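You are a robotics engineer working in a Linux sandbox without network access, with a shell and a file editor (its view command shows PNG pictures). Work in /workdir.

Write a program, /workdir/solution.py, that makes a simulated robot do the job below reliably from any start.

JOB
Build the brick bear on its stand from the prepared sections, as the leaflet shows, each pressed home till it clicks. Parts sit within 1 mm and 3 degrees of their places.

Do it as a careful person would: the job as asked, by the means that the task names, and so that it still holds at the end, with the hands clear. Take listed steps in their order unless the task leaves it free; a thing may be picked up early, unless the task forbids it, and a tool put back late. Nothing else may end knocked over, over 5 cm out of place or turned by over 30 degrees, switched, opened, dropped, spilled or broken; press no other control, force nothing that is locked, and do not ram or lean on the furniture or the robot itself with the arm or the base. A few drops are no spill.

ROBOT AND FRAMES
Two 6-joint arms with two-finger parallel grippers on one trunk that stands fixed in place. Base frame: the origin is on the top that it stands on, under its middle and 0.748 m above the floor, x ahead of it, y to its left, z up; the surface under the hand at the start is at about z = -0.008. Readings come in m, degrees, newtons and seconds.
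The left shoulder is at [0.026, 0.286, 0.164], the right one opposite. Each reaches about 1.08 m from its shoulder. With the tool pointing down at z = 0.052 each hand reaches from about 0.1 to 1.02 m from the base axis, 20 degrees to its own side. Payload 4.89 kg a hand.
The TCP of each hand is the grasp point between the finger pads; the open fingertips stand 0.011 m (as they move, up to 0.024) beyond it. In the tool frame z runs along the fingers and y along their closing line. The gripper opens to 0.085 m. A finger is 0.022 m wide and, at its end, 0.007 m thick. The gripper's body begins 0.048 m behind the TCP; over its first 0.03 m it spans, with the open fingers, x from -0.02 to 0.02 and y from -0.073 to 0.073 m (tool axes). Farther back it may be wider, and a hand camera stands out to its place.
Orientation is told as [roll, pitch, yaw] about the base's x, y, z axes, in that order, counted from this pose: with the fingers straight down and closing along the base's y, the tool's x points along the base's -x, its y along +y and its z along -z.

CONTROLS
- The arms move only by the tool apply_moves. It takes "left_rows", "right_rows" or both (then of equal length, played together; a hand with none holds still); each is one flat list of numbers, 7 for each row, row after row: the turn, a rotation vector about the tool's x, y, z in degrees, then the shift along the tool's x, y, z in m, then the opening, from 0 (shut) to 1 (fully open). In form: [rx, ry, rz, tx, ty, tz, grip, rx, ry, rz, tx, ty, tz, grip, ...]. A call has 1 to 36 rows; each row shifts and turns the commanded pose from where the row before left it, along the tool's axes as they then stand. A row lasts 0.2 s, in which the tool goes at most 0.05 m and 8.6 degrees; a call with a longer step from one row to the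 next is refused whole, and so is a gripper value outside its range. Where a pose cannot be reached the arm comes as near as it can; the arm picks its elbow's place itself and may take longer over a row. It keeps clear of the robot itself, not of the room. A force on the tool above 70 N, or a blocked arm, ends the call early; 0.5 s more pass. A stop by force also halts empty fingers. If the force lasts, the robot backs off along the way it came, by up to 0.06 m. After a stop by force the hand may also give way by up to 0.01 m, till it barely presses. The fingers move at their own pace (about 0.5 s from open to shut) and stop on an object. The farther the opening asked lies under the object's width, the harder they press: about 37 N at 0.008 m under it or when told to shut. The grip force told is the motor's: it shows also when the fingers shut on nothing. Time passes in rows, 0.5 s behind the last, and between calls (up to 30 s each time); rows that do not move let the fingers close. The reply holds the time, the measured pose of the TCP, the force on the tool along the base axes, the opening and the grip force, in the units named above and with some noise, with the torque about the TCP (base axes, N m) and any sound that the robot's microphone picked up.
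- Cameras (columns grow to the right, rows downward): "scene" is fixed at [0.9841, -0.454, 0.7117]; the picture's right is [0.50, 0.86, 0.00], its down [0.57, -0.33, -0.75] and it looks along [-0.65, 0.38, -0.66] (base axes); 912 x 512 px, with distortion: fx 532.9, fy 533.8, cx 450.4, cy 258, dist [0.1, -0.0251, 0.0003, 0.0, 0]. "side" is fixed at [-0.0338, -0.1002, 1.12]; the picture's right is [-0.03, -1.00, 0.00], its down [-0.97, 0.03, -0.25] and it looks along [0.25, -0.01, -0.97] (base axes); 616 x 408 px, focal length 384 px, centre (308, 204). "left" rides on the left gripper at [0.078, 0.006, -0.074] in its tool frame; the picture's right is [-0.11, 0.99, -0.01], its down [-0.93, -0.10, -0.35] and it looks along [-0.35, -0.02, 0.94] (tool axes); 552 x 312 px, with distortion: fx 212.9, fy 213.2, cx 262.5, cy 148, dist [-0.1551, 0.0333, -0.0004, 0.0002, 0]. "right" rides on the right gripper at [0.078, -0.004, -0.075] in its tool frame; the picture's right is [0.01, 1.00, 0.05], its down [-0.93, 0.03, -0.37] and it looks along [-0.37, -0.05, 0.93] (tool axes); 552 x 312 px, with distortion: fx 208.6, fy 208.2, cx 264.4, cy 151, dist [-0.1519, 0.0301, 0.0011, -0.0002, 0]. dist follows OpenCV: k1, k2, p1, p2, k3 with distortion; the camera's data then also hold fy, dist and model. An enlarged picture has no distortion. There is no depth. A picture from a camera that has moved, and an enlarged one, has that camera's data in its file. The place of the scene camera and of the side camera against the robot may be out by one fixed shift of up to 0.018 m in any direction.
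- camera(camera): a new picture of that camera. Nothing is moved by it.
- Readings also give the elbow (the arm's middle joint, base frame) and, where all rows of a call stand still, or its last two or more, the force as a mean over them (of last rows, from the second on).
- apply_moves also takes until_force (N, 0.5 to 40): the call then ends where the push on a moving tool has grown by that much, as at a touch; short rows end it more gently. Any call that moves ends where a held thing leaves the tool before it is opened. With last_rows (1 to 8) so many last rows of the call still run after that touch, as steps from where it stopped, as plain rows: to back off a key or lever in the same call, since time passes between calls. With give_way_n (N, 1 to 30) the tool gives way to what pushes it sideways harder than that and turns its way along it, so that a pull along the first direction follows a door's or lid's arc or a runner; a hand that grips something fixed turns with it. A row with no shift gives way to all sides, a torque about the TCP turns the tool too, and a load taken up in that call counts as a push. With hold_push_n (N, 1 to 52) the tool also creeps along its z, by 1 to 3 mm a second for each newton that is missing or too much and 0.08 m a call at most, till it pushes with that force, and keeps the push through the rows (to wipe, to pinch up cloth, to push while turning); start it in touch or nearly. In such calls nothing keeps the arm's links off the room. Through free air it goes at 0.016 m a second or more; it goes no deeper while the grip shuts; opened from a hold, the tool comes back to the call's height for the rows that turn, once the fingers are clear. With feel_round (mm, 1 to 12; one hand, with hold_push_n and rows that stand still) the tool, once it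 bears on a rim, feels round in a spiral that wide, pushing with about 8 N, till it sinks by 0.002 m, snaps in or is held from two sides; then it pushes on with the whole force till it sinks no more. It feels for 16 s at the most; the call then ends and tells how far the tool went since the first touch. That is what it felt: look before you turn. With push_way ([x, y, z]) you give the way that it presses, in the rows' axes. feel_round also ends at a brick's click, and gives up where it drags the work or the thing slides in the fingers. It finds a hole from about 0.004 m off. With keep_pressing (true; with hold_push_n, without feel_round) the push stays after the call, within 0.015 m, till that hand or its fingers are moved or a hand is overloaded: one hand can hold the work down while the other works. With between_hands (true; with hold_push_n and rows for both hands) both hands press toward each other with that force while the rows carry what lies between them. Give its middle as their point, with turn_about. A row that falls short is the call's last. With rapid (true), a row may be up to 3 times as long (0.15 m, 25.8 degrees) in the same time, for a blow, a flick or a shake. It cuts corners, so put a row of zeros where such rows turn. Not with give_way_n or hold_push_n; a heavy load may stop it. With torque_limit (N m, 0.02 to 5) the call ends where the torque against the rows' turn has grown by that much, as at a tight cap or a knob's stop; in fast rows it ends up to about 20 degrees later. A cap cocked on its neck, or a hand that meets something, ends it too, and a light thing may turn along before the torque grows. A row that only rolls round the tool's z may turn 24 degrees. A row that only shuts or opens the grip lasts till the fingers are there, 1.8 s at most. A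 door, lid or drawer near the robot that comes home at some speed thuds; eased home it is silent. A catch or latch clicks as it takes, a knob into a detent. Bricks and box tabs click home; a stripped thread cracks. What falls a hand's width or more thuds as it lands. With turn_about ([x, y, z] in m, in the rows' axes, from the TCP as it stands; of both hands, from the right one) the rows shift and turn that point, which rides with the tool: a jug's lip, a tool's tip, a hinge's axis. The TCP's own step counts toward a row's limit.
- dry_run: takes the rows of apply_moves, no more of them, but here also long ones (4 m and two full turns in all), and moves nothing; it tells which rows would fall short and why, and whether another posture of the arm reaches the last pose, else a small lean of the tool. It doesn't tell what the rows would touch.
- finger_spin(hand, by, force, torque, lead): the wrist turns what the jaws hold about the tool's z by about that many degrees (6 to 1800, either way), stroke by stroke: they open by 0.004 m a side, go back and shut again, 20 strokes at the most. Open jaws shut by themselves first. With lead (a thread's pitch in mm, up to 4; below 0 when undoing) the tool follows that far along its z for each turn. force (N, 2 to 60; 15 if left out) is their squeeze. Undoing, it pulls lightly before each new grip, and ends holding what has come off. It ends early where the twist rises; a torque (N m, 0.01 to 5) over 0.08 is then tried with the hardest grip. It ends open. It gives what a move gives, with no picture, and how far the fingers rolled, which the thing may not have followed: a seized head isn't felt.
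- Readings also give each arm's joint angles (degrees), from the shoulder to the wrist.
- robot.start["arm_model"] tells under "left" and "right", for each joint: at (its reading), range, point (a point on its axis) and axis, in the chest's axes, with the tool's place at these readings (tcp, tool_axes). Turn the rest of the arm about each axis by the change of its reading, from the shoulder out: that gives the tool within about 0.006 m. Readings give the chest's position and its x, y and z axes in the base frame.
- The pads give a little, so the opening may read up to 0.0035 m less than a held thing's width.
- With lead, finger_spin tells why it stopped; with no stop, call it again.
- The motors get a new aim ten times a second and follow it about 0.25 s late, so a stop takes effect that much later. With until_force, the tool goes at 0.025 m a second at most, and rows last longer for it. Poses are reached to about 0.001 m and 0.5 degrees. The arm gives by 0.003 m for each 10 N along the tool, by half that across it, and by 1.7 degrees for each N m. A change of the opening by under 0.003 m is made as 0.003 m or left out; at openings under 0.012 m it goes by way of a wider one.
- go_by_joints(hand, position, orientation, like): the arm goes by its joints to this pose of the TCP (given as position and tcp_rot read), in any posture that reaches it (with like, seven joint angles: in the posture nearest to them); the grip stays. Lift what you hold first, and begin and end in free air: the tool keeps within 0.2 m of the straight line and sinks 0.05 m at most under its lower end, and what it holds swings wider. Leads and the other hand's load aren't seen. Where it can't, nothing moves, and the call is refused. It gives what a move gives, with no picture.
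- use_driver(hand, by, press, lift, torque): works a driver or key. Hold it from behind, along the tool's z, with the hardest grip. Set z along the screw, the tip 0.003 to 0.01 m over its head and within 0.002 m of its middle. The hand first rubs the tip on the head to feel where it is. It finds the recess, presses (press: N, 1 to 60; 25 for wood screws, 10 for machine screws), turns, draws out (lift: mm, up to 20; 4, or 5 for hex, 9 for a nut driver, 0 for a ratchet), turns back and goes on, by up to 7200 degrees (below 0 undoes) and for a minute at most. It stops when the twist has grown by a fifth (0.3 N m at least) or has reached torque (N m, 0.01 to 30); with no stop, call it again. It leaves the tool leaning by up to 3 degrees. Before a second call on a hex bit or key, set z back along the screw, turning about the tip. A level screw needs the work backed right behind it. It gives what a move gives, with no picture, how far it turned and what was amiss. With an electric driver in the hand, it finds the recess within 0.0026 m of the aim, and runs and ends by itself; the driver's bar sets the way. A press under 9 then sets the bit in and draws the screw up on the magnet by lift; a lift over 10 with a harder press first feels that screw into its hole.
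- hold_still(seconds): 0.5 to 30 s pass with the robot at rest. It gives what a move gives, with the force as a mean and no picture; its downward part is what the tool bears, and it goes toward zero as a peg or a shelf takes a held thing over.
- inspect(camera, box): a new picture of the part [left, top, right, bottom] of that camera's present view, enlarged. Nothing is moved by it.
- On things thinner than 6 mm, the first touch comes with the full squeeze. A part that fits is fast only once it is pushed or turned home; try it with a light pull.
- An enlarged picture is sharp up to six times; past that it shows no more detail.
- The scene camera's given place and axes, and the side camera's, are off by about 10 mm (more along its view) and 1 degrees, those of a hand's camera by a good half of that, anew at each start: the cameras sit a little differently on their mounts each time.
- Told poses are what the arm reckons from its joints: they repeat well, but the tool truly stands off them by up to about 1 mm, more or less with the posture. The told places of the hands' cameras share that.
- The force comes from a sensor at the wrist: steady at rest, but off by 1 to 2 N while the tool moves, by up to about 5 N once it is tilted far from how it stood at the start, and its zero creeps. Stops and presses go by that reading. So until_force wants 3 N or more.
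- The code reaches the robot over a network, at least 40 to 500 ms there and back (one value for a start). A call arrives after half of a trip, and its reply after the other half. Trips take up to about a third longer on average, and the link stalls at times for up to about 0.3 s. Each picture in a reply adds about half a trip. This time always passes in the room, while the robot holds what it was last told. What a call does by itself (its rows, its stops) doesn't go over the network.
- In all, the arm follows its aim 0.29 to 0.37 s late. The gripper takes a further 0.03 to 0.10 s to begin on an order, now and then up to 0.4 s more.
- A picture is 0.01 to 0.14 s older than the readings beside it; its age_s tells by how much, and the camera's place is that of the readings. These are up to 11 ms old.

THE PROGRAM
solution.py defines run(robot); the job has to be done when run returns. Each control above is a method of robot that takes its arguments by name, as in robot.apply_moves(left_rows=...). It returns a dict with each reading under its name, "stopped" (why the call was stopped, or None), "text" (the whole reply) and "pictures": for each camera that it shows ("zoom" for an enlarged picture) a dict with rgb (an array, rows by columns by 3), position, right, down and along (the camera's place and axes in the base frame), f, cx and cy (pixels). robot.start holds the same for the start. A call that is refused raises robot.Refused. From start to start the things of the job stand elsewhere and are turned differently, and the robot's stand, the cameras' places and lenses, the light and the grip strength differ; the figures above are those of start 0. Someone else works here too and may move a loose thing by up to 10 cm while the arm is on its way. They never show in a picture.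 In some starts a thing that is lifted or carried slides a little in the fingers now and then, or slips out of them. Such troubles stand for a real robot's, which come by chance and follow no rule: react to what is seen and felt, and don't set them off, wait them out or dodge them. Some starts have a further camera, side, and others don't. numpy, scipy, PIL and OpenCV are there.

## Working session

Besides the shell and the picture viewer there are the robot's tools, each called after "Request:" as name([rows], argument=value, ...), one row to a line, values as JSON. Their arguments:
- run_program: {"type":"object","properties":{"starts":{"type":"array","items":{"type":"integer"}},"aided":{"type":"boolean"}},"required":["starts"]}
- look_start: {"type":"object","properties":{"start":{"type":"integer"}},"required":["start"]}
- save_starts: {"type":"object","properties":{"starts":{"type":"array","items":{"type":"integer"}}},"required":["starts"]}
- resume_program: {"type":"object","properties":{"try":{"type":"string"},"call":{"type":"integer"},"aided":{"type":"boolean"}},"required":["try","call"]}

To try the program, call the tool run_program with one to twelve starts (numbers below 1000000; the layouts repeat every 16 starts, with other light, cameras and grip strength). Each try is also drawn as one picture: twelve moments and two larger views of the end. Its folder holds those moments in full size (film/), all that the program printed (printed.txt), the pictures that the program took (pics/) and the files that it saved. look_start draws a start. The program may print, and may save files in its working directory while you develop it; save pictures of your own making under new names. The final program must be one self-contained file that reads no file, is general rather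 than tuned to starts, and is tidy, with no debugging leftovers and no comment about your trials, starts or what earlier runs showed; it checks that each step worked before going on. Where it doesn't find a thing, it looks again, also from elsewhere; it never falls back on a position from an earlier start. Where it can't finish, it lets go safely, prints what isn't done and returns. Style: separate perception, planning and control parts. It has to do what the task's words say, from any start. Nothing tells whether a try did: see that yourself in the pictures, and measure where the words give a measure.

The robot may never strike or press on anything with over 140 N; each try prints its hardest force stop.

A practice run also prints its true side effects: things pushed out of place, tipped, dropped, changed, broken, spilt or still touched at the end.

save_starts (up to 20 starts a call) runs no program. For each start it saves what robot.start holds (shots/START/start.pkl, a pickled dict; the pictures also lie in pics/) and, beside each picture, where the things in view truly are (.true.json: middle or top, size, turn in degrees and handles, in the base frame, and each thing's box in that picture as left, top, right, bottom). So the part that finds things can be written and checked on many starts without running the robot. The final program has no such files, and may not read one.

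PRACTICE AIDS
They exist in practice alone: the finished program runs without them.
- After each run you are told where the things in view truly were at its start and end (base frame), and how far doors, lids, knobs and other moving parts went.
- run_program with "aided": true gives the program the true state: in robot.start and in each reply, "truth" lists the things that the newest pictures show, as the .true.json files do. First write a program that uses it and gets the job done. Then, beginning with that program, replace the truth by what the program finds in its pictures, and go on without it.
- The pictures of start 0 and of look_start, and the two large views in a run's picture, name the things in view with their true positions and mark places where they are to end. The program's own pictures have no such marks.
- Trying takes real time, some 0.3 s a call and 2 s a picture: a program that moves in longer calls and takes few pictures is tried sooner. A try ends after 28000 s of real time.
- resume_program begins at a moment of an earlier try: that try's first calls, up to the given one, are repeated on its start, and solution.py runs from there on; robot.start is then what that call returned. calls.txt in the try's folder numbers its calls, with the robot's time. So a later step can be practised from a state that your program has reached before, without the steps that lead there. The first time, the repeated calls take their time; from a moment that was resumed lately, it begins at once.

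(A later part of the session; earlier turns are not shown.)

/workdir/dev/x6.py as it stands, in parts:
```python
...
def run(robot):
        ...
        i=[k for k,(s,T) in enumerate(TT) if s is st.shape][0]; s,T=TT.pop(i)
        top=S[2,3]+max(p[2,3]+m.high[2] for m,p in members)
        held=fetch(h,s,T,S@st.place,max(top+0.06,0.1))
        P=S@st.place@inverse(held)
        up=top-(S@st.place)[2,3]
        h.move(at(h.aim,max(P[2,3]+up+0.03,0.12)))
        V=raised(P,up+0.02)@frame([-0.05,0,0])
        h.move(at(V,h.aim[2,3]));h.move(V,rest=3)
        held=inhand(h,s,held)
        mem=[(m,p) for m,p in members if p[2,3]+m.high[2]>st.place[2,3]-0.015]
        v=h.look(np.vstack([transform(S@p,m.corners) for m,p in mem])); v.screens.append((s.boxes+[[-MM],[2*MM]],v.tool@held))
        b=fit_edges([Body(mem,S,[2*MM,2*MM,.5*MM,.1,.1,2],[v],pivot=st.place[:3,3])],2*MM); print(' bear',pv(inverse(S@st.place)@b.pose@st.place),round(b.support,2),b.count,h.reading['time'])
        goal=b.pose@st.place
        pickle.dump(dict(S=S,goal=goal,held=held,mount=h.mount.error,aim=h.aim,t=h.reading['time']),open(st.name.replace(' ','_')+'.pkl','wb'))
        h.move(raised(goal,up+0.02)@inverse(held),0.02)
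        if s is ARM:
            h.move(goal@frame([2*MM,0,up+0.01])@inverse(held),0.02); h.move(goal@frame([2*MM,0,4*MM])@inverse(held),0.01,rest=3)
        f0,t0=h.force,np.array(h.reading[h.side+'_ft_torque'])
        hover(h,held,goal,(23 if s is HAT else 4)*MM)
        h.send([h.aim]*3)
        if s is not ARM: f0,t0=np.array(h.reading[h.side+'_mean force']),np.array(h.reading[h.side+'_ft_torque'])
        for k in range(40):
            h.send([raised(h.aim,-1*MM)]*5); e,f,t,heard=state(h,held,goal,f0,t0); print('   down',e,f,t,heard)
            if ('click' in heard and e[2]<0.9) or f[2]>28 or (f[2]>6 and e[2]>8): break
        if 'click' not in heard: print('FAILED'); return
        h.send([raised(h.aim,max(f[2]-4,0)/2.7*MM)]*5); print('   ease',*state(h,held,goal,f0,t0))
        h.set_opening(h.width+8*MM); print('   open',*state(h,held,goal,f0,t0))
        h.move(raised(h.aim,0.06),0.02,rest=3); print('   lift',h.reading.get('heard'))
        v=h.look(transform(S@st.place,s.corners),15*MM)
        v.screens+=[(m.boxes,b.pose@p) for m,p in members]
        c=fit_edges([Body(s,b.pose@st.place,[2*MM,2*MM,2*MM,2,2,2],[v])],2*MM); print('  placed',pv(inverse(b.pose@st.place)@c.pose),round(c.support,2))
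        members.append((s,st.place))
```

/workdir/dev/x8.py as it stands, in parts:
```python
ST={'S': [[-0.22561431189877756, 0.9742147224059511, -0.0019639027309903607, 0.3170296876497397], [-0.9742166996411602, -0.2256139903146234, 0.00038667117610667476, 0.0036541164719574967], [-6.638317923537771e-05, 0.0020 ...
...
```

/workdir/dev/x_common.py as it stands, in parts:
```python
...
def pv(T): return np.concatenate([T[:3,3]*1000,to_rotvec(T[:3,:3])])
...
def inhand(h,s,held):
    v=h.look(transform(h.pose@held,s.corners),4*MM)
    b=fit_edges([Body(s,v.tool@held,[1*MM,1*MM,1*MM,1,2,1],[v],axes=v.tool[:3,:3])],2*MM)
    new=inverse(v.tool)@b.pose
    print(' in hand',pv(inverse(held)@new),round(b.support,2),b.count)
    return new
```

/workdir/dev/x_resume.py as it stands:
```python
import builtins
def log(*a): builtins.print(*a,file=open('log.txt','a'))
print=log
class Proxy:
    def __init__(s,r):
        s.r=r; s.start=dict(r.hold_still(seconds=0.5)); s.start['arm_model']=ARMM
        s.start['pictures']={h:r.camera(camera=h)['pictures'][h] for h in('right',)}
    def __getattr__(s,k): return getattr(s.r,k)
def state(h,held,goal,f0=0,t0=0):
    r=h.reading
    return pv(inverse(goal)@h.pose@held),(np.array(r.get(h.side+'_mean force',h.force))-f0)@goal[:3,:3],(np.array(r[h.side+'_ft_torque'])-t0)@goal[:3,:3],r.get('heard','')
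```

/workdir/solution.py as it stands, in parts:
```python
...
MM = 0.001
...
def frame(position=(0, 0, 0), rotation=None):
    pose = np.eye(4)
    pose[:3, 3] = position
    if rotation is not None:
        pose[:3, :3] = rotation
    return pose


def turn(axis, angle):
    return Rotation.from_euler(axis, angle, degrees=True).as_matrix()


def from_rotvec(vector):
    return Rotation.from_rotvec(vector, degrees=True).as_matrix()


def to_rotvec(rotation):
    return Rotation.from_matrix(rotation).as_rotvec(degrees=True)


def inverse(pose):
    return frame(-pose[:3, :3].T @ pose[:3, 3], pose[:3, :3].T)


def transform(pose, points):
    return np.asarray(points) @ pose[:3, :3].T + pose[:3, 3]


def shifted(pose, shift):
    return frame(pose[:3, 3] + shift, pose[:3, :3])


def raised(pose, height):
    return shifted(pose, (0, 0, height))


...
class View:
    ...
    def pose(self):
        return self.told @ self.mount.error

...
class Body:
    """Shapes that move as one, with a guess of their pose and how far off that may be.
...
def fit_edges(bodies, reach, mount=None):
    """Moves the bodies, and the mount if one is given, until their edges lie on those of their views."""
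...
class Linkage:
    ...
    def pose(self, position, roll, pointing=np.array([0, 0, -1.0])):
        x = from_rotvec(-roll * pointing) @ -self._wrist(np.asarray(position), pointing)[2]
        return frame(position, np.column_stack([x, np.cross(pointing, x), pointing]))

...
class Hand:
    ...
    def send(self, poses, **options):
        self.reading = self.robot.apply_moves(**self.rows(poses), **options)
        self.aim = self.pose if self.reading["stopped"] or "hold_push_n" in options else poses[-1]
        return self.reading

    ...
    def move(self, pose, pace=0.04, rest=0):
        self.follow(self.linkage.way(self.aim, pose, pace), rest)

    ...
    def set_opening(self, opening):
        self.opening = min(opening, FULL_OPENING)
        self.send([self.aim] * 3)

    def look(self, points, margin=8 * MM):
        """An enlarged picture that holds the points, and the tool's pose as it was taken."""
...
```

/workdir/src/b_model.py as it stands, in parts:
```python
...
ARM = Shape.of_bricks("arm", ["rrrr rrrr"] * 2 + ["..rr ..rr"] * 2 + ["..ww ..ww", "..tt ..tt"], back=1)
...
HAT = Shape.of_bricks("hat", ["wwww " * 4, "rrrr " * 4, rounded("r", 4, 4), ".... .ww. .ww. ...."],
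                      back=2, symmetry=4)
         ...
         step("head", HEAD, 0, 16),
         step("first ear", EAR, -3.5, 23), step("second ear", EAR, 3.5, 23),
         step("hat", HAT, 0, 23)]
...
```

```bash
cd /workdir && cat runs/016_start7/log.txt | sed 's/  */ /g'
```

```text
[ 0.96 -0.78] [ 0.96 -0.78 1.42 -0.66 -0.41 -0.07] [ 1.36 -0.16 2.29] 
[1.13 1.18] [ 1.17 1.18 1.22 0.05 0.39 -0.08] [ 1.52 -0.56 3.38] 
[0.47 1.43] [ 0.13 1.56 1.37 0.44 -0.22 -0.08] [ 1.32 -0.19 5.1 ] 
[ 1.47 -0.7 ] [ 1.33 -0.72 0.97 0.44 -0.12 -0.08] [ 0.18 -0.78 2.89] 
[1.56 0.16] [ 1.63 0.28 1.1 -0.06 -0.01 -0.08] [ 0.85 -0.42 3.58] 
[-0.77 -0.39] [-0.75 -0.29 1.22 0.05 0.39 -0.08] [ 1.09 -0.64 2.79] 
[ 0.75 -0.06] [ 0.59 0.21 1.28 0.45 0.68 -0.08] [ 0.09 -0.34 2.57] 
[ 0.84 -0.02] [ 0.98 -0.2 0.86 0.35 0.19 -0.08] [0.48 0.21 2.35] 
[0.02 0.38] [ 0.14 0.35 0.78 -0.26 -0.21 -0.07] [-0.07 0.17 0.4 ] 
[0.23 1.27] [-0.02 1.2 1.26 0.35 0.09 -0.08] [ 0.13 -0.66 3.31] 
[0.81 0.07] [ 0.79 0.17 1.16 0.35 0.19 -0.08] [ 1.37 -0.49 3.76] 
[-0.01 1.02] [-0.13 1.09 0.99 -0.15 0.29 -0.08] [0.65 0.07 4.47] 
[-0.07 1.17] [-0.05 1.11 1.04 0.24 -0.31 -0.08] [ 1.15 -0.19 2.8 ] 
[ 1.43 -0.98] [ 1.25 -0.9 0.89 -0.16 -0.21 -0.07] [ 0.57 -0.65 3.26] 
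[0.41 0.32] [-0.03 0.2 0.78 -0.26 -0.21 -0.07] [ 0.75 -0.69 2.76] 
[-0.15 -0.74] [-0.25 -0.98 1.13 -0.65 0.39 -0.07] [ 0.86 -0.08 1.98] 
[0.07 0.13] [ 0.16 0.34 0.53 -0.65 0.39 -0.07] [0.97 0.38 1.94] 
[-0.05 -0.54] [-0.13 -0.62 1.13 0.05 0.79 -0.08] [ 0.86 -0.69 3.06] 
[0.17 1.16] [ 0.19 1.06 1.09 -0.15 0.29 -0.08] [0.75 0.02 3.16] 
[0.37 1.1 ] [ 0.27 1.07 1.06 0.35 0.19 -0.08] [-0.23 0.34 2.88] 
[ 0.9 -0.4] [ 1.01 -0.25 1.11 -0.05 0.29 -0.08] [ 0.45 -0.54 3.33] 
[ 0.06 -0.11] [ 0.08 0.25 0.63 0.05 0.79 -0.08] [-0.05 2.43 1.25] 
[-0.72 0.53] [-0.92 0.67 1.18 0.45 0.58 -0.08] [ 1.17 -0.33 2.36] 
[-1.01 0.46] [-1.13 0.53 1.18 0.45 0.68 -0.08] [ 1.8 -1.51 3.82] 
[-0.61 1.37] [-0.58 1.69 1.18 0.45 0.68 -0.08] [-0.49 0.52 1.46] 
[ 0.16 -0.6 ] [-0.18 -0.48 0.88 0.45 0.68 -0.08] [ 0.6 -0.68 2.02] 
[-0.88 0.4 ] [-0.96 0.27 1.01 -0.05 0.79 -0.08] [-0.03 -0.71 2.92] 
[-0.75 0.29] [-1.65 0.71 0.83 0.14 -0.21 -0.08] [-0.8 0.41 2.16] 
[ 0.23 -0.83] [ 0.21 -0.74 0.75 0.25 0.09 -0.08] [ 1.29 -0.63 3.92] 
[ 0.32 -0.8 ] [ 0.37 -0.78 0.93 0.14 -0.31 -0.08] [ 0.17 -0.39 1.17] 
[-0.54 -0.6 ] [ 0.05 0.22 0.67 0.44 -0.02 -0.08] [1.85 1.38 2.47] 
[-0.43 -1.08] [-0.64 -1.04 0.85 0.25 0.09 -0.08] [ 0.46 -0.62 2.11] 
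[-1.04 -0.8 ] [-1.38 -0.89 0.98 -0.25 0.19 -0.07] [0.49 0.56 0.77] 
[ 0.11 -0.43] [ 0.01 -0.22 1.09 -0.15 0.19 -0.08] [ 0.49 -1.19 3.6 ] 
[0.44 0.96] [ 0.31 0.62 0.95 0.25 0.09 -0.08] [ 1.24 -0.8 3.24] 
[0.13 0.07] [-0.06 0.28 0.46 0.35 0.19 -0.08] [-0.86 0.57 1.54] 
[0.05 0.79] [ 0.12 0.91 0.91 -0.75 0.39 -0.07] [ 0.48 -0.49 0.81] 
[-0.63 1.05] [-0.8 0.94 0.73 -0.65 0.39 -0.07] [ 0.25 -0.66 5.09] 
[-1.06 0.18] [-0.95 0.14 1.08 -0.25 0.29 -0.07] [ 0.25 -0.18 3.22] 
[ 0.97 -0.27] [ 0.52 -0.95 1.03 0.14 -0.31 -0.08] [-0.53 1.21 1.49] 
[-0.23 0.2 ] [ 0.1 0.26 0.7 -0.15 0.69 -0.08] [1.46 0.97 0.32] 
[ 1.05 -0.02] [ 0.81 0.13 0.9 -0.15 0.79 -0.08] [ 1.62 -0.26 3.51] 
[0.71 0.11] [ 0.62 0.08 1. -0.15 0.79 -0.08] [0.2 0.75 1.46] 
[-0.45 -0.72] [-0.41 -0.69 1.17 0.35 0.59 -0.08] [0.29 0.06 2.8 ] 
[-0.03 1.02] [-0.3 1.08 0.96 0.35 0.59 -0.08] [ 1.91 -0.59 5.16] 
 in hand [-0.15 -0.17 0.46 0.16 -0.53 -0.15] 0.8 121
stand [ 0.57 0.19 0.07 -0. 0. 0.01] 0.8259216958987396
```

```bash
cd /workdir
head -1 dev/x8.py > dev/x9.py; cat >> dev/x9.py <<'E'
def run(robot):
    robot=Proxy(robot); h=Hand(robot,'right'); h.opening=0
    goal,held=np.array(ST['goal']),np.array(ST['held']); rng=np.random.default_rng(0); D=[]
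    for k in range(12):
        bias=np.array([0.08,0.28,0])+0.7*turn('z',k*137)[:,0]
        G=goal@frame(bias*MM)
        h.send([raised(G,4*MM)@inverse(held)]*4); a=state(h,held,goal); f0=np.array(h.reading['right_mean force'])
        if k==0: off=h.aim[:3,3]-h.pose[:3,3]
        h.send([raised(h.aim,-(a[0][2]-1.5)*MM)]*4)
        while state(h,held,goal,f0)[1][2]<2.5: h.send([raised(h.aim,-MM)]*4)
        b=state(h,held,goal,f0); z0=b[0][2]; log('trial',bias[:2],b[0][:3],b[1]); C=h.aim
        ang=0;rad=0.9
        for i in range(24):
            d=rad*turn('z',ang)[:,0]; ang+=np.degrees(1/rad); rad+=0.05
            h.send([shifted(C,goal[:3,:3]@d*MM)]*4); b=state(h,held,goal,f0); log('  ',d[:2],b[0][:3],b[1],b[3])
            if b[0][2]<z0-0.27: break
        if 'click' in b[3]: break
        h.send([shifted(h.aim,goal[:3,:3]@(b[1]*(1,1,0))/3*MM)]*2)
        h.send([raised(h.aim,5*MM)]*2)
E
cat src/*.py dev/x_common.py dev/truth7.py dev/x_resume.py dev/x9.py > solution.py
```

```text
(no output)
```

Request:
resume_program(try="014_start7", call=28, aided=true)

```text
start 7: the program ran to its end; ended at 418 s after 251 calls; force stops 0; side effects: bear boot0 is still touched; picture: runs/017_start7/film.png
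truly, at the start (base frame, m): weighted stand middle [0.318, 0.004, 0.005], turned -103.0 degrees; brick bear boot middle [0.217, 0.172, 0.009], turned 62.0 degrees; brick bear boot middle [0.393, 0.238, 0.009], turned 8.0 degrees; brick bear leg middle [0.338, 0.352, 0.006], turned -145.0 degrees; brick bear leg middle [0.438, -0.152, 0.006], turned -23.0 degrees; brick bear hip piece middle [0.309, -0.29, 0.006], turned -47.0 degrees; brick bear chest piece middle [0.503, 0.141, 0.009], turned -67.0 degrees; brick bear scarf middle [0.251, -0.138, 0.003], turned 43.0 degrees; brick bear arm middle [0.256, 0.449, 0.015], turned -103.0 degrees; brick bear arm middle [0.281, 0.169, 0.015], turned 144.0 degrees; brick bear head middle [0.44, -0.036, 0.019], turned 125.0 degrees; brick bear ear middle [0.429, 0.082, 0.005], turned -3.0 degrees; brick bear ear middle [0.514, -0.276, 0.005], turned 21.0 degrees; brick bear hat middle [0.347, -0.178, 0.009], turned -81.0 degrees; leaflet middle [0.656, -0.01, 0.125], turned -93.0 degrees
truly, at the end (base frame, m): weighted stand middle [0.316, 0.003, 0.005], turned -103.0 degrees; brick bear boot middle [0.315, 0.027, 0.031], turned -103.0 degrees; brick bear boot middle [0.393, 0.238, 0.009], turned 8.0 degrees; brick bear leg middle [0.338, 0.352, 0.006], turned -145.0 degrees; brick bear leg middle [0.438, -0.152, 0.006], turned -23.0 degrees; brick bear hip piece middle [0.309, -0.29, 0.006], turned -47.0 degrees; brick bear chest piece middle [0.503, 0.141, 0.009], turned -67.0 degrees; brick bear scarf middle [0.251, -0.138, 0.003], turned 43.0 degrees; brick bear arm middle [0.256, 0.449, 0.015], turned -103.0 degrees; brick bear arm middle [0.281, 0.169, 0.015], turned 144.0 degrees; brick bear head middle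 [0.44, -0.036, 0.019], turned 125.0 degrees; brick bear ear middle [0.429, 0.082, 0.005], turned -3.0 degrees; brick bear ear middle [0.514, -0.276, 0.005], turned 21.0 degrees; brick bear hat middle [0.347, -0.178, 0.009], turned -81.0 degrees; leaflet middle [0.656, -0.01, 0.125], turned -93.0 degrees
```

```bash
cd /workdir && wc -l runs/017_start7/log.txt; grep -n trial runs/017_start7/log.txt | cut -d: -f1 | tr '\n' ' '; cat runs/017_start7/log.txt | sed 's/  */ /g' | head -75
```

```text
192 runs/017_start7/log.txt
1 5 12 29 44 62 79 104 119 133 158 175 trial [0.78 0.28] [1.07 0.05 1.3 ] [ 1.87 -0.7 4.63]
 [0.9 0. ] [1.24 0.04 1.32] [-1.15 0.14 4.1 ] 
 [0.42 0.85] [1.17 0.48 1.3 ] [ 0.44 -2.16 4.33] 
 [-0.56 0.83] [0.66 0.58 0.98] [ 2.8 -3.89 5.07] 
trial [-0.43 0.76] [0.12 0.14 0.8 ] [-0.01 -2.17 4.78]
 [0.9 0. ] [0.2 0.17 0.78] [-1.24 -4.3 3.18] 
 [0.42 0.85] [0.2 0.17 0.78] [-1.22 -4.33 3.1 ] 
 [-0.56 0.83] [0.18 0.15 0.78] [ 1.74 -5.19 3.81] 
 [-1.05 -0.02] [0.2 0.19 0.79] [ 2.6 -2.71 3.54] 
 [-0.62 -0.91] [0.2 0.19 0.79] [ 2.65 -2.63 3.57] 
 [ 0.35 -1.09] [0.24 0.3 0.52] [0.45 0.76 2.65] 
trial [ 0.13 -0.42] [0.37 0.4 0.9 ] [0.28 0.5 3.23]
 [0.9 0. ] [0.31 0.34 0.92] [-2.66 1.23 3.7 ] 
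 [0.42 0.85] [0.31 0.34 0.92] [-2.66 1.26 3.66] 
 [-0.56 0.83] [0.37 0.4 0.9 ] [0.39 0.36 4.32] 
 [-1.05 -0.02] [0.31 0.39 0.82] [4.23 1.65 4.77] 
 [-0.62 -0.91] [0.34 0.36 0.83] [1.65 2.64 4.25] 
 [ 0.35 -1.09] [0.37 0.29 0.83] [-1.68 3.74 3.57] 
 [ 1.11 -0.45] [0.37 0.29 0.83] [-1.81 3.76 3.58] 
 [1.13 0.54] [0.81 0.1 0.81] [-1.92 0.99 3.62] 
 [0.42 1.23] [0.73 0.13 0.79] [-0.6 -2.01 4.17] 
 [-0.58 1.22] [0.69 0.16 0.78] [ 2.54 -3.08 4.86] 
 [-1.3 0.53] [0.72 0.15 0.8 ] [ 3.65 -0.59 4.64] 
 [-1.37 -0.47] [0.7 0.07 0.72] [4.41 1.86 4.36] 
 [-0.79 -1.28] [0.64 0.06 0.75] [2.09 5.29 3.48] 
 [ 0.17 -1.54] [ 0.54 -0.67 0.65] [-1.04 5.13 3.11] 
 [ 1.1 -1.16] [ 0.5 -0.67 0.65] [-3.24 4.26 2.91] 
 [ 1.62 -0.31] [ 0.52 -0.63 0.62] [-4.01 1.69 3.13] 
trial [0.52 0.82] [1.05 1.54 1.32] [0.94 0.12 2.65]
 [0.9 0. ] [1.74 1.19 1.32] [-0.36 0.24 2.92] 
 [0.42 0.85] [1.03 2.01 1.3 ] [ 0.77 -0.71 3.72] 
 [-0.56 0.83] [0.41 2.72 1.41] [ 1.14 -0.3 3.16] 
 [-1.05 -0.02] [-0.01 2.16 1.43] [0.44 1.07 3.34] 
 [-0.62 -0.91] [0.13 0.65 1.33] [-0.23 0.94 3.32] 
 [ 0.35 -1.09] [0.71 0.34 1.32] [-1.1 0.2 3.12] 
 [ 1.11 -0.45] [1.17 0.13 1.22] [-1.01 0.65 2.96] 
 [1.13 0.54] [1.57 1.01 1.3 ] [-0.07 -0.46 3.46] 
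 [0.42 1.23] [1.65 1.54 1.3 ] [-0.25 -0.56 3.42] 
 [-0.58 1.22] [0.71 2.28 1.31] [1.21 0.63 3.37] 
 [-1.3 0.53] [-0.49 1.69 1.52] [0.9 1.02 2.91] 
 [-1.37 -0.47] [-0.8 1.16 1.53] [0.17 1.73 3.16] 
 [-0.79 -1.28] [-0.6 0.28 1.43] [-0.68 1.44 2.98] 
 [ 0.17 -1.54] [ 0.77 -0.37 0.82] [-1.08 0.66 3.07] 
trial [-0.61 0.18] [-0.09 0.86 1.32] [ 1.65 -0.53 5.85]
 [0.9 0. ] [0.07 0.71 1.32] [-0.82 0.24 5.6 ] 
 [0.42 0.85] [0.13 0.81 1.32] [ 1.55 -0.49 5.99] 
 [-0.56 0.83] [-0.64 1.04 1.32] [ 2.81 -1.09 6.39] 
 [-1.05 -0.02] [-1.3 0.83 1.23] [ 2.5 -0.02 6.43] 
 [-0.62 -0.91] [-1.04 0.38 1.23] [-0.06 0.76 5.63] 
 [ 0.35 -1.09] [-1.13 0.36 1.33] [-0.11 0.69 5.56] 
 [ 1.11 -0.45] [ 0.17 -0.15 1.33] [-1.53 -0.76 5.87] 
 [1.13 0.54] [0.5 0.56 1.21] [-1.34 -1.7 6.15] 
 [0.42 1.23] [0.57 0.86 1.3 ] [ 3.06 -2.84 6.94] 
 [-0.58 1.22] [0.55 0.95 1.3 ] [ 3.34 -2.86 6.99] 
 [-1.3 0.53] [-1.12 1.34 1.12] [ 2.73 -1.52 6.04] 
 [-1.37 -0.47] [-1.1 1.33 1.14] [2.47 0.73 5.7 ] 
 [-0.79 -1.28] [-1.41 -0.41 1.44] [-0.56 1.43 5.12] 
 [ 0.17 -1.54] [-0.52 -1.13 1.34] [-0.97 0.96 5.67] 
 [ 1.1 -1.16] [-0.33 -1.08 1.34] [-1.46 -0.02 5.83] 
 [ 1.62 -0.31] [ 0.34 -0.46 1.42] [-1.28 -1.71 6.45] 
 [1.55 0.69] [ 0.87 -0.47 0.38] [ 0.19 -5.22 4.95] 
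trial [ 0.65 -0.12] [1.38 0.27 1.22] [ 0.81 -0.31 4.67]
 [0.9 0. ] [1.49 0.36 1.33] [-1.93 0.56 4.11] 
 [0.42 0.85] [1.52 0.79 1.2 ] [-0.32 -1.57 4.51] 
 [-0.56 0.83] [0.47 1.09 1.12] [ 1.48 -0.2 5.33] 
 [-1.05 -0.02] [0.11 0.95 1.13] [0.99 1.59 4.81] 
 [-0.62 -0.91] [0.47 0.53 1.43] [-0.72 2. 4.44] 
 [ 0.35 -1.09] [0.68 0.06 1.33] [-0.86 2. 4.45] 
 [ 1.11 -0.45] [ 1.7 -0.15 1.32] [-2.07 0.02 4.65] 
 [1.13 0.54] [1.73 0.32 1.3 ] [ 0.07 -1.8 5.52] 
 [0.42 1.23] [1.59 0.91 1. ] [ 0.18 -1.82 5.52] 
 [-0.58 1.22] [0.79 1.06 1.32] [ 2.01 -0.43 5.38] 
 [-1.3 0.53] [-0.29 1.05 1.13] [2.71 1.04 5.26] 
 [-1.37 -0.47] [-0.31 1. 1.15] [2.5 2.12 5.17] 
 [-0.79 -1.28] [-0.13 -0.39 1.15] [-0.09 1.8 4.88] 
```

```bash
cd /workdir && cat > dev/t_search.py <<'E'
import numpy as np
rng=np.random.default_rng(0)
g=np.stack(np.meshgrid(*[np.arange(-2.4,2.41,.1)]*2),-1).reshape(-1,2)
def segd(P,a,b):
    d=b-a;t=np.clip((P-a)@d/max(d@d,1e-9),0,1);return np.linalg.norm(P-a-np.multiply.outer(t,d),axis=-1)
def trial(strat,sig,r,**kw):
    th=rng.uniform(0,7);R=np.array([[np.cos(th),-np.sin(th)],[np.sin(th),np.cos(th)]]);o=rng.uniform(0,1,2);bias=rng.normal(size=2)*.6
    seat=rng.normal(size=2)*sig; lag=rng.uniform(.3,.7)
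    def Q(a): return R.T@(np.round(R@(a+bias)+o)-o)+rng.normal(size=2)*.15
    aim=-bias+rng.normal(size=2)*.2; p=q=Q(aim); offs=[q-aim,bias+rng.normal(size=2)*.3]
    if np.linalg.norm(p-seat)<r: return 0
    w=(1+(g**2).sum(1)/(.45**2*3))**-3.0; w*=np.where(segd(g,p,p)<.3,.2,1)
    for i in range(60):
        off=np.mean(offs,0)
        if strat=='star':
            a=np.radians(kw['ang']*i); t=(kw['r0']+kw['dr']*i)*np.array([np.cos(a),np.sin(a)])
        elif strat=='thru':
            if i==0: a0=np.arctan2(-p[1],-p[0])
            a=a0+np.radians(kw['ang']*i); t=(kw['r0']+kw['dr']*i)*np.array([np.cos(a),np.sin(a)])
        else:
            t=g[np.argmax(w)]; d=t-p; t=t+kw['over']*d/max(np.linalg.norm(d),1e-6)
        aim=t-off; q=Q(aim); d=q-p; n=np.linalg.norm(d); new=p+d*max(n-lag,0)/n
        if segd(seat,p,new)<r: return i+1
        w*=np.where(segd(g,p,new)<.3,.2,1); p=new; offs.append(q-aim+rng.normal(size=2)*.15)
    return 61
for s,kw in [('star',dict(ang=60,r0=.9,dr=.05)),('star',dict(ang=137,r0=.9,dr=.04)),('thru',dict(ang=137,r0=.9,dr=.04)),('thru',dict(ang=137,r0=1.2,dr=.03)),('thru',dict(ang=110,r0=1.1,dr=.03)),('thru',dict(ang=100,r0=1.0,dr=.03)),('bayes',dict(over=.9)),('bayes',dict(over=1.2))]:
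    out=''
    for sig,r in((.25,.38),(.4,.38),(.4,.22),(.6,.3)):
        n=np.array([trial(s,sig,r,**kw) for _ in range(400)]); out+=' | %.1f %d %d'%(n.mean(),np.percentile(n,95),np.percentile(n,99))
    print(s,kw,out)
E
python3 dev/t_search.py
```

```text
star {'ang': 60, 'r0': 0.9, 'dr': 0.05}  | 7.9 61 61 | 7.2 61 61 | 19.4 61 61 | 10.9 61 61
star {'ang': 137, 'r0': 0.9, 'dr': 0.04}  | 1.9 5 8 | 3.2 11 21 | 5.8 19 30 | 8.9 29 41
thru {'ang': 137, 'r0': 0.9, 'dr': 0.04}  | 1.3 4 8 | 3.7 15 25 | 5.4 18 33 | 8.5 28 46
thru {'ang': 137, 'r0': 1.2, 'dr': 0.03}  | 1.1 3 5 | 2.1 8 14 | 4.2 14 21 | 7.8 34 46
thru {'ang': 110, 'r0': 1.1, 'dr': 0.03}  | 1.1 4 6 | 2.3 8 15 | 4.5 14 23 | 8.7 32 46
thru {'ang': 100, 'r0': 1.0, 'dr': 0.03}  | 1.2 4 7 | 2.6 10 17 | 5.1 19 27 | 8.0 29 40
bayes {'over': 0.9}  | 1.1 3 7 | 2.3 8 15 | 4.2 13 21 | 6.7 23 35
bayes {'over': 1.2}  | 1.0 3 4 | 2.0 8 11 | 3.5 11 17 | 5.3 18 28
```

```bash
cd /workdir && sed -i 's/step("first ear", EAR, -3.5, 23)/step("first ear", EAR, -3.5, 23, 180)/' src/b_model.py && cat > dev/x_seat.py <<'E'
STIFFNESS = 2.8 / MM

class Seating:
    def __init__(self, hand, held, goal):
        self.hand, self.held, self.goal = hand, held, goal
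        self.zero, self.clicks, self.lags = np.zeros(3), 0, []

    @property
    def offset(self):
        return (self.hand.pose @ self.held)[:3, 3] - self.goal[:3, 3]

    @property
    def load(self):
        return np.array(self.hand.reading[self.hand.side + "_mean force"]) - self.zero

    def go(self, aim, tag=''):
        heard = self.hand.send([aim] * 4).get("heard") or ""
        self.clicks += heard.count("click") - heard.count("pop")
        log('   ', tag, pv(inverse(self.goal) @ self.hand.pose @ self.held), self.load @ self.goal[:3, :3], heard)

    def hover(self, pose):
        hand = self.hand
        tool = pose @ inverse(self.held)
        hand.move(tool, 0.01, rest=2)
        self.go(frame(2 * tool[:3, 3] - hand.pose[:3, 3], from_rotvec(0.5 * to_rotvec(tool[:3, :3] @ hand.pose[:3, :3].T)) @ tool[:3, :3]), 'hover')
        self.go(hand.aim, 'zero')
        self.zero = self.zero + self.load

    def push(self, depth):
        self.go(shifted(self.hand.aim, np.append(0.6 * self.load[:2] / STIFFNESS, -depth)), 'push')

    def bear(self, force=2.0):
        for _ in range(40):
            if self.load[2] > force:
                return
            self.push(MM)

    def press(self):
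        top = self.offset[2]
        for _ in range(40):
            sunk = top - self.offset[2]
            if self.load[2] > (13 if self.clicks > 0 else 24 if sunk > 0.35 * MM else 9):
                break
            self.push(MM)
        return self.clicks > 0

    def ease(self, force):
        for _ in range(3):
            if self.load[2] > force + 1.5:
                self.push((force - self.load[2]) / STIFFNESS)

    def run(self):
        self.bear()
        if self.press():
            return True
        self.ease(3.2); self.bear()
        level = self.offset[2]
        heading = np.degrees(np.arctan2(-self.offset[1], -self.offset[0]))
        for k in range(20):
            self.lags.append(self.hand.aim[:3, 3] - self.offset + self.load / STIFFNESS)
            spot = np.mean(self.lags, axis=0) + (1.2 + 0.03 * k) * MM * turn("z", heading + 137 * k)[:, 0]
            self.go(frame((*spot[:2], self.hand.aim[2, 3]), self.hand.aim[:3, :3]), 'slide')
            self.bear()
            if self.offset[2] < level - 0.25 * MM or np.linalg.norm(self.load[:2]) > 0.8 * self.load[2] or self.clicks > 0:
                if self.press():
                    return True
                self.ease(3.2); self.bear()
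                if self.offset[2] < level - 2 * MM:
                    level = self.offset[2]
        return False
E
python3 - <<'E'
s=open('/workdir/dev/x6.py').read()
a=s.index("        if s is ARM:\n"); b=s.index("        h.move(raised(h.aim,0.06)")
s=s[:a]+'''        seat=Seating(h,held,goal)
        if s is ARM:
            h.move(goal@frame([2*MM,0,up+0.01])@inverse(held),0.02); h.move(goal@frame([2*MM,0,5*MM])@inverse(held),0.01)
        seat.hover(goal@frame([1*MM*(s is ARM),0,(23 if s is HAT else 3.5)*MM]))
        if not seat.run(): print('FAILED'); return
        seat.ease(3); h.set_opening(h.width+8*MM); print('   open',h.reading.get('heard'))
'''+s[b:]
s=s.replace("held=inhand(h,s,held)","held=inhand2(h,s,held)")
s+='''
def inhand2(h,s,held):
    v=h.look(transform(h.pose@held,s.corners),6*MM); R=v.tool[:3,:3]
    bs=[fit_edges([Body(s,v.tool@frame(np.array(d)*MM)@held,[2*MM,.5*MM,2*MM,.3,4,.3],[v],axes=R)],2*MM) for d in((0,0,0),(0,0,3),(3,0,0),(-3,0,0),(3,0,4),(-3,0,4),(0,0,6))]
    b=max(bs,key=lambda b:b.support); new=inverse(v.tool)@b.pose
    print(' in hand',pv(inverse(held)@new),round(b.support,2),b.count)
    return new
'''
open('/workdir/dev/x10.py','w').write(s)
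E
cat src/*.py dev/x_common.py dev/truth7.py dev/x_seat.py dev/x10.py > solution.py; python3 -c "import solution"
```

```text
(no output)
```

Request:
run_program(starts=[7,23,55], aided=true)

```text
start 7: the program ran to its end; ended at 456 s after 302 calls; force stops 0; side effects: bear chest0 is still touched; picture: runs/018_start7/film.png
truly, at the start (base frame, m): weighted stand middle [0.318, 0.004, 0.005], turned -103.0 degrees; brick bear boot middle [0.217, 0.172, 0.009], turned 62.0 degrees; brick bear boot middle [0.393, 0.238, 0.009], turned 8.0 degrees; brick bear leg middle [0.338, 0.352, 0.006], turned -145.0 degrees; brick bear leg middle [0.438, -0.152, 0.006], turned -23.0 degrees; brick bear hip piece middle [0.309, -0.29, 0.006], turned -47.0 degrees; brick bear chest piece middle [0.503, 0.141, 0.009], turned -67.0 degrees; brick bear scarf middle [0.251, -0.138, 0.003], turned 43.0 degrees; brick bear arm middle [0.256, 0.449, 0.015], turned -103.0 degrees; brick bear arm middle [0.281, 0.169, 0.015], turned 144.0 degrees; brick bear head middle [0.44, -0.036, 0.019], turned 125.0 degrees; brick bear ear middle [0.429, 0.082, 0.005], turned -3.0 degrees; brick bear ear middle [0.514, -0.276, 0.005], turned 21.0 degrees; brick bear hat middle [0.347, -0.178, 0.009], turned -81.0 degrees; leaflet middle [0.656, -0.01, 0.125], turned -93.0 degrees
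truly, at the end (base frame, m): weighted stand middle [0.317, 0.004, 0.005], turned -103.0 degrees; brick bear boot middle [0.315, 0.029, 0.025], turned -103.0 degrees; brick bear boot middle [0.304, -0.018, 0.025], turned -103.0 degrees; brick bear leg middle [0.323, 0.027, 0.048], turned -103.0 degrees; brick bear leg middle [0.312, -0.019, 0.048], turned 77.0 degrees; brick bear hip piece middle [0.317, 0.004, 0.067], turned -103.0 degrees; brick bear chest piece middle [0.317, 0.004, 0.09], turned -103.0 degrees; brick bear scarf middle [0.251, -0.138, 0.003], turned 43.0 degrees; brick bear arm middle [0.256, 0.449, 0.015], turned -103.0 degrees; brick bear arm middle [0.281, 0.169, 0.015], turned 144.0 degrees; brick bear head middle [0.44, -0.036, 0.019], turned 125.0 degrees; brick bear ear middle [0.429, 0.082, 0.005], turned -3.0 degrees; brick bear ear middle [0.514, -0.276, 0.005], turned 21.0 degrees; brick bear hat middle [0.347, -0.178, 0.009], turned -81.0 degrees; leaflet middle [0.656, -0.01, 0.125], turned -93.0 degrees

start 23: the program ran to its end; ended at 541 s after 324 calls; force stops 0; side effects: bear chest0 is still touched; picture: runs/018_start23/film.png
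truly, at the start (base frame, m): weighted stand middle [0.318, 0.004, 0.005], turned -103.0 degrees; brick bear boot middle [0.217, 0.172, 0.009], turned 62.0 degrees; brick bear boot middle [0.393, 0.238, 0.009], turned 8.0 degrees; brick bear leg middle [0.338, 0.352, 0.006], turned -145.0 degrees; brick bear leg middle [0.438, -0.152, 0.006], turned -23.0 degrees; brick bear hip piece middle [0.309, -0.29, 0.006], turned -47.0 degrees; brick bear chest piece middle [0.503, 0.141, 0.009], turned -67.0 degrees; brick bear scarf middle [0.251, -0.138, 0.003], turned 43.0 degrees; brick bear arm middle [0.256, 0.449, 0.015], turned -103.0 degrees; brick bear arm middle [0.281, 0.169, 0.015], turned 144.0 degrees; brick bear head middle [0.44, -0.036, 0.019], turned 125.0 degrees; brick bear ear middle [0.429, 0.082, 0.005], turned -3.0 degrees; brick bear ear middle [0.514, -0.276, 0.005], turned 21.0 degrees; brick bear hat middle [0.347, -0.178, 0.009], turned -81.0 degrees; leaflet middle [0.656, -0.01, 0.125], turned -93.0 degrees
truly, at the end (base frame, m): weighted stand middle [0.316, 0.003, 0.005], turned -104.0 degrees; brick bear boot middle [0.314, 0.029, 0.025], turned -104.0 degrees; brick bear boot middle [0.303, -0.018, 0.025], turned -104.0 degrees; brick bear leg middle [0.322, 0.027, 0.048], turned -104.0 degrees; brick bear leg middle [0.311, -0.02, 0.048], turned 76.0 degrees; brick bear hip piece middle [0.316, 0.003, 0.067], turned -104.0 degrees; brick bear chest piece middle [0.316, 0.003, 0.09], turned -104.0 degrees; brick bear scarf middle [0.251, -0.138, 0.003], turned 43.0 degrees; brick bear arm middle [0.256, 0.449, 0.015], turned -103.0 degrees; brick bear arm middle [0.281, 0.169, 0.015], turned 144.0 degrees; brick bear head middle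 [0.44, -0.036, 0.019], turned 125.0 degrees; brick bear ear middle [0.429, 0.082, 0.005], turned -3.0 degrees; brick bear ear middle [0.514, -0.276, 0.005], turned 21.0 degrees; brick bear hat middle [0.347, -0.178, 0.009], turned -81.0 degrees; leaflet middle [0.656, -0.01, 0.125], turned -93.0 degrees

start 55: the program ran to its end; ended at 132 s after 78 calls; force stops 0; side effects: bear boot0 is still touched; picture: runs/018_start55/film.png
truly, at the start (base frame, m): weighted stand middle [0.318, 0.004, 0.005], turned -103.0 degrees; brick bear boot middle [0.217, 0.172, 0.009], turned 62.0 degrees; brick bear boot middle [0.393, 0.238, 0.009], turned 8.0 degrees; brick bear leg middle [0.338, 0.352, 0.006], turned -145.0 degrees; brick bear leg middle [0.438, -0.152, 0.006], turned -23.0 degrees; brick bear hip piece middle [0.309, -0.29, 0.006], turned -47.0 degrees; brick bear chest piece middle [0.503, 0.14, 0.009], turned -67.0 degrees; brick bear scarf middle [0.251, -0.138, 0.003], turned 43.0 degrees; brick bear arm middle [0.256, 0.449, 0.015], turned -103.0 degrees; brick bear arm middle [0.281, 0.169, 0.015], turned 144.0 degrees; brick bear head middle [0.44, -0.036, 0.019], turned 125.0 degrees; brick bear ear middle [0.429, 0.082, 0.005], turned -3.0 degrees; brick bear ear middle [0.513, -0.276, 0.005], turned 21.0 degrees; brick bear hat middle [0.346, -0.179, 0.009], turned -81.0 degrees; leaflet middle [0.656, -0.011, 0.125], turned -93.0 degrees
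truly, at the end (base frame, m): weighted stand middle [0.304, 0.06, 0.005], turned -115.0 degrees; brick bear boot middle [0.314, 0.028, 0.027], turned -103.0 degrees; brick bear boot middle [0.393, 0.238, 0.009], turned 8.0 degrees; brick bear leg middle [0.338, 0.352, 0.006], turned -145.0 degrees; brick bear leg middle [0.438, -0.152, 0.006], turned -23.0 degrees; brick bear hip piece middle [0.309, -0.29, 0.006], turned -47.0 degrees; brick bear chest piece middle [0.503, 0.14, 0.009], turned -67.0 degrees; brick bear scarf middle [0.251, -0.138, 0.003], turned 43.0 degrees; brick bear arm middle [0.256, 0.449, 0.015], turned -103.0 degrees; brick bear arm middle [0.281, 0.169, 0.015], turned 144.0 degrees; brick bear head middle [0.44, -0.036, 0.019], turned 125.0 degrees; brick bear ear middle [0.429, 0.082, 0.005], turned -3.0 degrees; brick bear ear middle [0.513, -0.276, 0.005], turned 21.0 degrees; brick bear hat middle [0.346, -0.179, 0.009], turned -81.0 degrees; leaflet middle [0.656, -0.011, 0.125], turned -93.0 degrees
```

```bash
cd /workdir; for s in 7 23 55; do echo == $s; sed 's/  */ /g' runs/018_start$s/log.txt | awk '/seen/{printf "\n%s",$1} /in hand/{printf " %s",$0} /^ slide/{printf " s"} /^ push/{printf "."} /click|pop/{printf " <%s>",$0} /FAILED/{printf " FAILED"} /placed/{printf " P%s",$NF}' | cut -c1-330; done
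```

```text
== 7

boot  in hand [ 0.17 -0.04 0.17 0.04 -0.18 -0.07] 0.8 121......... < push [ 0.17 0.05 -0.34 -0.26 0.06 0.19] [ 0.23 -0.73 14.35] click>. < push [ 0.13 0.09 -0.33 -0.16 0.16 0.19] [-2.2 0.63 4.41] pop> P0.86
boot  in hand [-0.55 -0.16 -1.42 0.12 0.65 0.17] 0.83 117....... s.... < push [-0.58 -0.05 -0.36 0.23 0.16 -0.05] [ 0.18 -1.17 8.71] click>.... P0.88
leg  in hand [-0.5 -0.13 -0.9 -0.01 0.87 -0.05] 0.87 59... < push [-0.42 0.35 1.96 -0.31 0.17 -0.15] [ 0.03 -0.93 5.5 ] click>....... P0.93
leg  in hand [-0.49 -0.07 -0.28 0.01 0.68 0.01] 0.83 59...... < push [-0.58 0.09 -0.13 -0.1 0.38 0.18] [ 0.62 -2.72 9.25] click>..... P0.91
hip  in hand [-0.73 -0.08 0.01 -0.04 0.5 -0.12] 0.85 144.......... < push [-0.18 -0.26 -0.33 0.36 0.19 0.03] [-0.51 -0.64 14.95] click>. < push [-0.08 -0.23 -0.33 0.36 0.19 0.03] [-2.98 0.84 5.16] click>. P0.84
chest  in hand [-0.69 -0.1 -0.28 0.04 0.55 0.02] 0.84 137...... < push [ 0.25 0.08 1.59 0.24 0.15 -0.2 ] [0.28 1.44 9.81] pop>. s < slide [-0.71 -0.23 1.09 0.14 -0.35 -0.1 ] [ 2.96 -0.13 1.72] click>.... s.... s... s... s.... s.... s..... s..... s..... s..... s.... s..... s... s...... s..... s.... s.... s..... s.... s... FAILED
== 23

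boot  in hand [-0.59 -0.41 -0.36 0.11 0.61 -0.12] 0.79 119....... s..... s....... < push [-0.38 -0.16 -0.53 0.34 0.27 -0.11] [ 2.74 -1.02 15.07] click>.. P0.88
boot  in hand [-0.74 0.38 -0.18 -0.14 0.28 -0.21] 0.82 115........ < push [-0.24 0.46 -0.29 0.11 0.17 -0.05] [ 1.85 -0.87 11.43] click>.. P0.89
leg  in hand [-0.08 0.47 -0.47 -0.13 0.53 -0.1 ] 0.81 60....... < push [-0.18 0.18 -0.21 0.01 -0.22 -0.05] [ 1.29 -0.43 7.35] click>... P0.92
leg  in hand [ 0.23 0.5 -0.63 -0.12 0.24 -0.09] 0.84 60....... < push [ 0.17 0.49 -0.15 -0.09 0.18 0.12] [-0.5 -2.09 7.94] click>.... P0.93
hip  in hand [-0.81 0.54 0.23 -0.01 -0.13 -0.25] 0.87 144......... s.... s.... s.... s....... < push [-0.01 -0.05 -0.44 0.03 0.31 0.21] [-0.44 -0.63 17.69] click>.. P0.9
chest  in hand [-0.04 0.54 -0.46 0. -0.39 -0. ] 0.83 137......... s.... s.... s s..... s...... s.... s..... s...... s.... s s.... s.... s s..... s..... s..... s.... s..... s. s..... FAILED
== 55

boot  in hand [-0.53 0.75 -0.76 -0.06 0.7 0.01] 0.76 130......... s s s s..... s s s s..... s..... s s s s s s s s s s s.... FAILED
```

```bash
cd /workdir && sed 's/  */ /g' runs/018_start7/log.txt | sed -n '/^hip piece seen/,$p' | head -62 | cut -c1-100; echo; sed 's/  */ /g' runs/018_start23/log.txt | sed -n '/^chest piece seen/,$p' | grep -E "slide|bear" | cut -c1-100;  sed 's/  */ /g' runs/018_start55/log.txt | head -6
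```

```text
hip piece seen [-0.39 0.02 -0.42 -0. -0.02 -0.31] 0.73
 width 0.0476 0.048
 in hand [-0.73 -0.08 0.01 -0.04 0.5 -0.12] 0.85 144
 bear [-0.01 -0.12 0.12 0. 0.01 0.13] 0.82 89 237.9
 hover [-0.26 -0.02 3.77 0.26 -0.01 0.03] [ 0.1 -0.44 -0.36] 
 zero [-0.26 -0.02 3.77 0.26 -0.01 0.03] [ 0.1 -0.45 -0.4 ] 
 push [-0.02 -0.17 2.77 0.26 -0.01 0.03] [ 0.24 -0.08 -0.04] 
 push [-0.2 -0.15 2.27 0.36 0.19 0.03] [-0.09 -0.02 1.98] 
 push [-0.22 -0.06 2.27 0.36 0.19 0.03] [ 0.26 -0.14 3.49] 
 push [-0.6 0.07 1.67 0.36 0.29 0.03] [ 0.72 -0.1 5.3 ] 
 push [-0.98 0.19 1.37 0.36 0.39 0.03] [0.75 0.21 7.2 ] 
 push [-0.33 0.04 1.47 0.36 0.39 -0.07] [-0.24 0.29 7.36] 
 push [-0.19 -0.13 1.07 0.36 0.39 0.03] [-0.57 -0.52 9.47] 
 push [-0.16 -0.16 0.97 0.36 0.09 0.03] [ 2.39 -1.22 12.98] 
 push [-0.37 0.11 0.47 0.36 0.19 0.03] [ 0.18 -0.97 15.11] 
 push [-0.18 -0.26 -0.33 0.36 0.19 0.03] [-0.51 -0.64 14.95] click
 push [-0.08 -0.23 -0.33 0.36 0.19 0.03] [-2.98 0.84 5.16] click
 push [-0.04 -0.23 -0.33 0.36 0.09 -0.07] [-0.47 0.49 3.43] 
 open None
 lift None
 placed [ 0.26 -0.07 -0.47 -0.08 0. 0.02] 0.84
chest piece seen [ 0.73 -0.8 -0.25 0. 0.02 -0.28] 0.93
 width 0.0476 0.048
 in hand [-0.69 -0.1 -0.28 0.04 0.55 0.02] 0.84 137
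 bear [ 0.26 -0.07 0. -0. -0. 0.2 ] 0.91 73 281.4
 hover [ 0.1 -0.38 3.49 0.04 -0.25 -0.1 ] [ 0.14 -0.13 -0.47] 
 zero [ 0. -0.41 3.49 0.04 -0.25 -0.1 ] [ 0.09 -0.1 -0.5 ] 
 push [ 0.29 -0.34 2.59 0.04 -0.25 -0.1 ] [ 0.29 -0.07 -0.28] 
 push [ 0.25 0.27 1.79 0.04 -0.25 -0.1 ] [-0.01 -0.05 0.63] 
 push [ 0.21 0.27 1.69 0.04 -0.15 -0.1 ] [ 0.72 -0.39 3.16] 
 push [ 0.31 0.29 1.69 0.04 -0.15 -0.1 ] [ 1.47 -0.71 5.55] 
 push [ 0.3 0.21 1.59 0.04 0.15 -0.1 ] [-0.95 -0.32 7.26] 
 push [ 0.25 0.08 1.59 0.24 0.15 -0.2 ] [0.28 1.44 9.81] pop
 push [ 0.75 0.03 1.69 0.14 -0.05 -0.1 ] [-1.25 -0.22 3.05] 
 slide [-0.71 -0.23 1.09 0.14 -0.35 -0.1 ] [ 2.96 -0.13 1.72] click
 push [-0.65 -0.21 1.09 0.14 -0.25 -0.1 ] [ 2.45 -1.07 5.07] 
 push [-0.65 -0.21 0.99 0.14 -0.25 -0.1 ] [ 3.06 -1.45 7.62] 
 push [-0.71 -0.31 0.99 0.14 -0.05 -0.1 ] [ 0.48 -1.05 9.48] 
 push [-0.71 -0.31 0.99 0.14 -0.05 -0.1 ] [-1.07 -0.29 4.5 ] 
 slide [-0.4 -0.45 0.99 0.34 0.05 -0.1 ] [-3.4 3. 1.28] 
 push [-0.35 -0.53 0.99 0.14 -0.05 -0.1 ] [-1.12 -0.15 4.43] 
 push [-0.35 -0.53 0.99 0.14 -0.05 -0.1 ] [-0.34 -0.62 7.07] 
 push [-0.38 -0.44 0.99 0.14 -0.05 -0.1 ] [ 0.3 -1.02 9.6 ] 
 push [-0.38 -0.44 0.99 0.14 -0.05 -0.1 ] [-0.97 -0.29 4.65] 
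 slide [-0.45 -0.08 0.99 -0.16 -0.15 -0.1 ] [ 1.64 -2.88 5.28] 
 push [-0.51 -0.09 0.89 0.04 0.05 -0.1 ] [ 0.07 -0.65 7.12] 
 push [-0.51 -0.09 0.89 0.04 0.05 -0.1 ] [ 0.63 -0.86 9.73] 
 push [-0.51 -0.09 0.89 0.04 0.05 -0.1 ] [-0.69 -0.14 4.67] 
 slide [-0.47 -0.46 0.89 0.14 -0.05 -0.1 ] [3.05 1.84 4.89] 
 push [-0.47 -0.42 0.89 0.24 -0.05 -0.1 ] [0.97 2.44 6.78] 
 push [-0.54 -0.36 0.89 0.14 0.05 -0.1 ] [ 0.7 -0.57 9.53] 
 push [-0.54 -0.36 0.89 0.14 0.05 -0.1 ] [-0.67 -0.03 4.52] 
 slide [-0.23 -0.35 0.7 -0.06 0.25 -0.1 ] [-4.44 -0.97 1.65] 
 push [-0.29 -0.34 0.69 0.04 0.15 -0.1 ] [-0.85 0.27 4.04] 
 push [-0.29 -0.34 0.69 0.04 0.15 -0.1 ] [ 0.26 -0.12 6.83] 
 push [-0.29 -0.34 0.69 0.04 0.15 -0.1 ] [ 0.95 -0.48 9.43] 
 push [-0.29 -0.34 0.69 0.04 0.15 -0.1 ] [-0.36 0.23 4.53] 
 slide [-0.5 -0.25 0.59 -0.06 -0.15 -0.1 ] [ 4.54 -0.95 5.75] 
 push [-0.51 -0.13 0.59 -0.06 0.05 -0.1 ] [-0.37 -2.44 7.49] 
 push [-0.51 -0.09 0.59 0.04 0.05 -0.1 ] [ 0.56 -0.47 9.85] 
 push [-0.41 -0.07 0.59 0.04 0.05 -0.1 ] [-0.82 0.31 4.77] 
 push [-0.39 -0.16 0.59 0.04 0.05 -0.1 ] [-1.52 0.54 2.28] 

 bear [ 0.78 -0.76 -0.09 -0. -0. -0.29] 0.91 60 359.7
 slide [-0.18 0.49 0.7 0.35 0.26 -0.02] [1.17 3.98 3.28] 
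 slide [-0.02 0.63 0.6 0.05 0.46 -0.01] [-2.89 -1.03 3.25] 
 slide [-0.19 0.6 0.6 0.15 0.16 -0.01] [2.77 1.55 4.07] 
 slide [-0.11 0.57 0.6 0.25 0.26 -0.01] [-1.33 2.79 3.19] 
 slide [-0.16 0.83 0.5 -0.05 0.16 -0.01] [ 1.59 -1.71 2.06] 
 slide [-0.21 0.54 0.5 0.25 0.26 -0.01] [2.02 3.64 3.47] 
 slide [-0.1 0.55 0.5 0.15 0.46 -0.01] [-3.74 1.28 2.88] 
 slide [-0.17 0.65 0.5 0.05 0.06 -0.01] [3.97 0.18 2.15] 
 slide [-0.1 0.42 0.6 0.35 0.36 -0.02] [-3. 4.64 2.56] 
 slide [-0.02 0.63 0.5 0.05 0.46 -0.01] [-2.38 -1.08 3.4 ] 
 slide [-0.18 0.52 0.5 0.25 -0.04 -0.01] [5.81 2.91 4.55] 
 slide [-0.07 0.45 0.5 0.15 0.46 -0.01] [-3.47 1.39 2.96] 
 slide [-0.06 0.66 0.5 -0.05 0.26 -0.01] [ 2.34 -1.8 4.38] 
 slide [-0.12 0.02 0.8 0.45 0.16 -0.02] [0.11 5.1 3.23] 
 slide [-0.03 0.41 0.7 0.05 0.36 -0.01] [-2.41 -0.94 3.18] 
 slide [-0.1 0.36 0.6 0.05 0.06 -0.01] [ 4.78 -0.58 4.59] 
 slide [ 0.18 0.08 0.7 0.35 0.36 -0.02] [-2.95 4.37 2.63] 
 slide [ 0.19 0.69 0.7 -0.15 0.36 -0.01] [-1.22 -3.29 3.66] 
 slide [-0.15 0.23 0.6 0.25 0.06 -0.11] [4.49 2.57 1.97] 
 slide [ 0.19 0.17 0.6 0.05 0.46 -0.01] [-6.05 -0.82 4.97] 
mount [ -1.45 -5.79 -10.71 -0.4 -0.42 -0.1 ] 0.4061080110277319
boot seen [-1.22 0.16 -0.28 -0. -0. 0.68] 0.75
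 width 0.048 0.048
 in hand [-0.53 0.75 -0.76 -0.06 0.7 0.01] 0.76 130
 bear [-0.47 0.05 -0. -0. -0. -0. ] 0.03 197 51.1
 hover [-0.5 0.64 3.79 0.26 0.12 0.16] [ 0.11 0.33 -0.23] 
```

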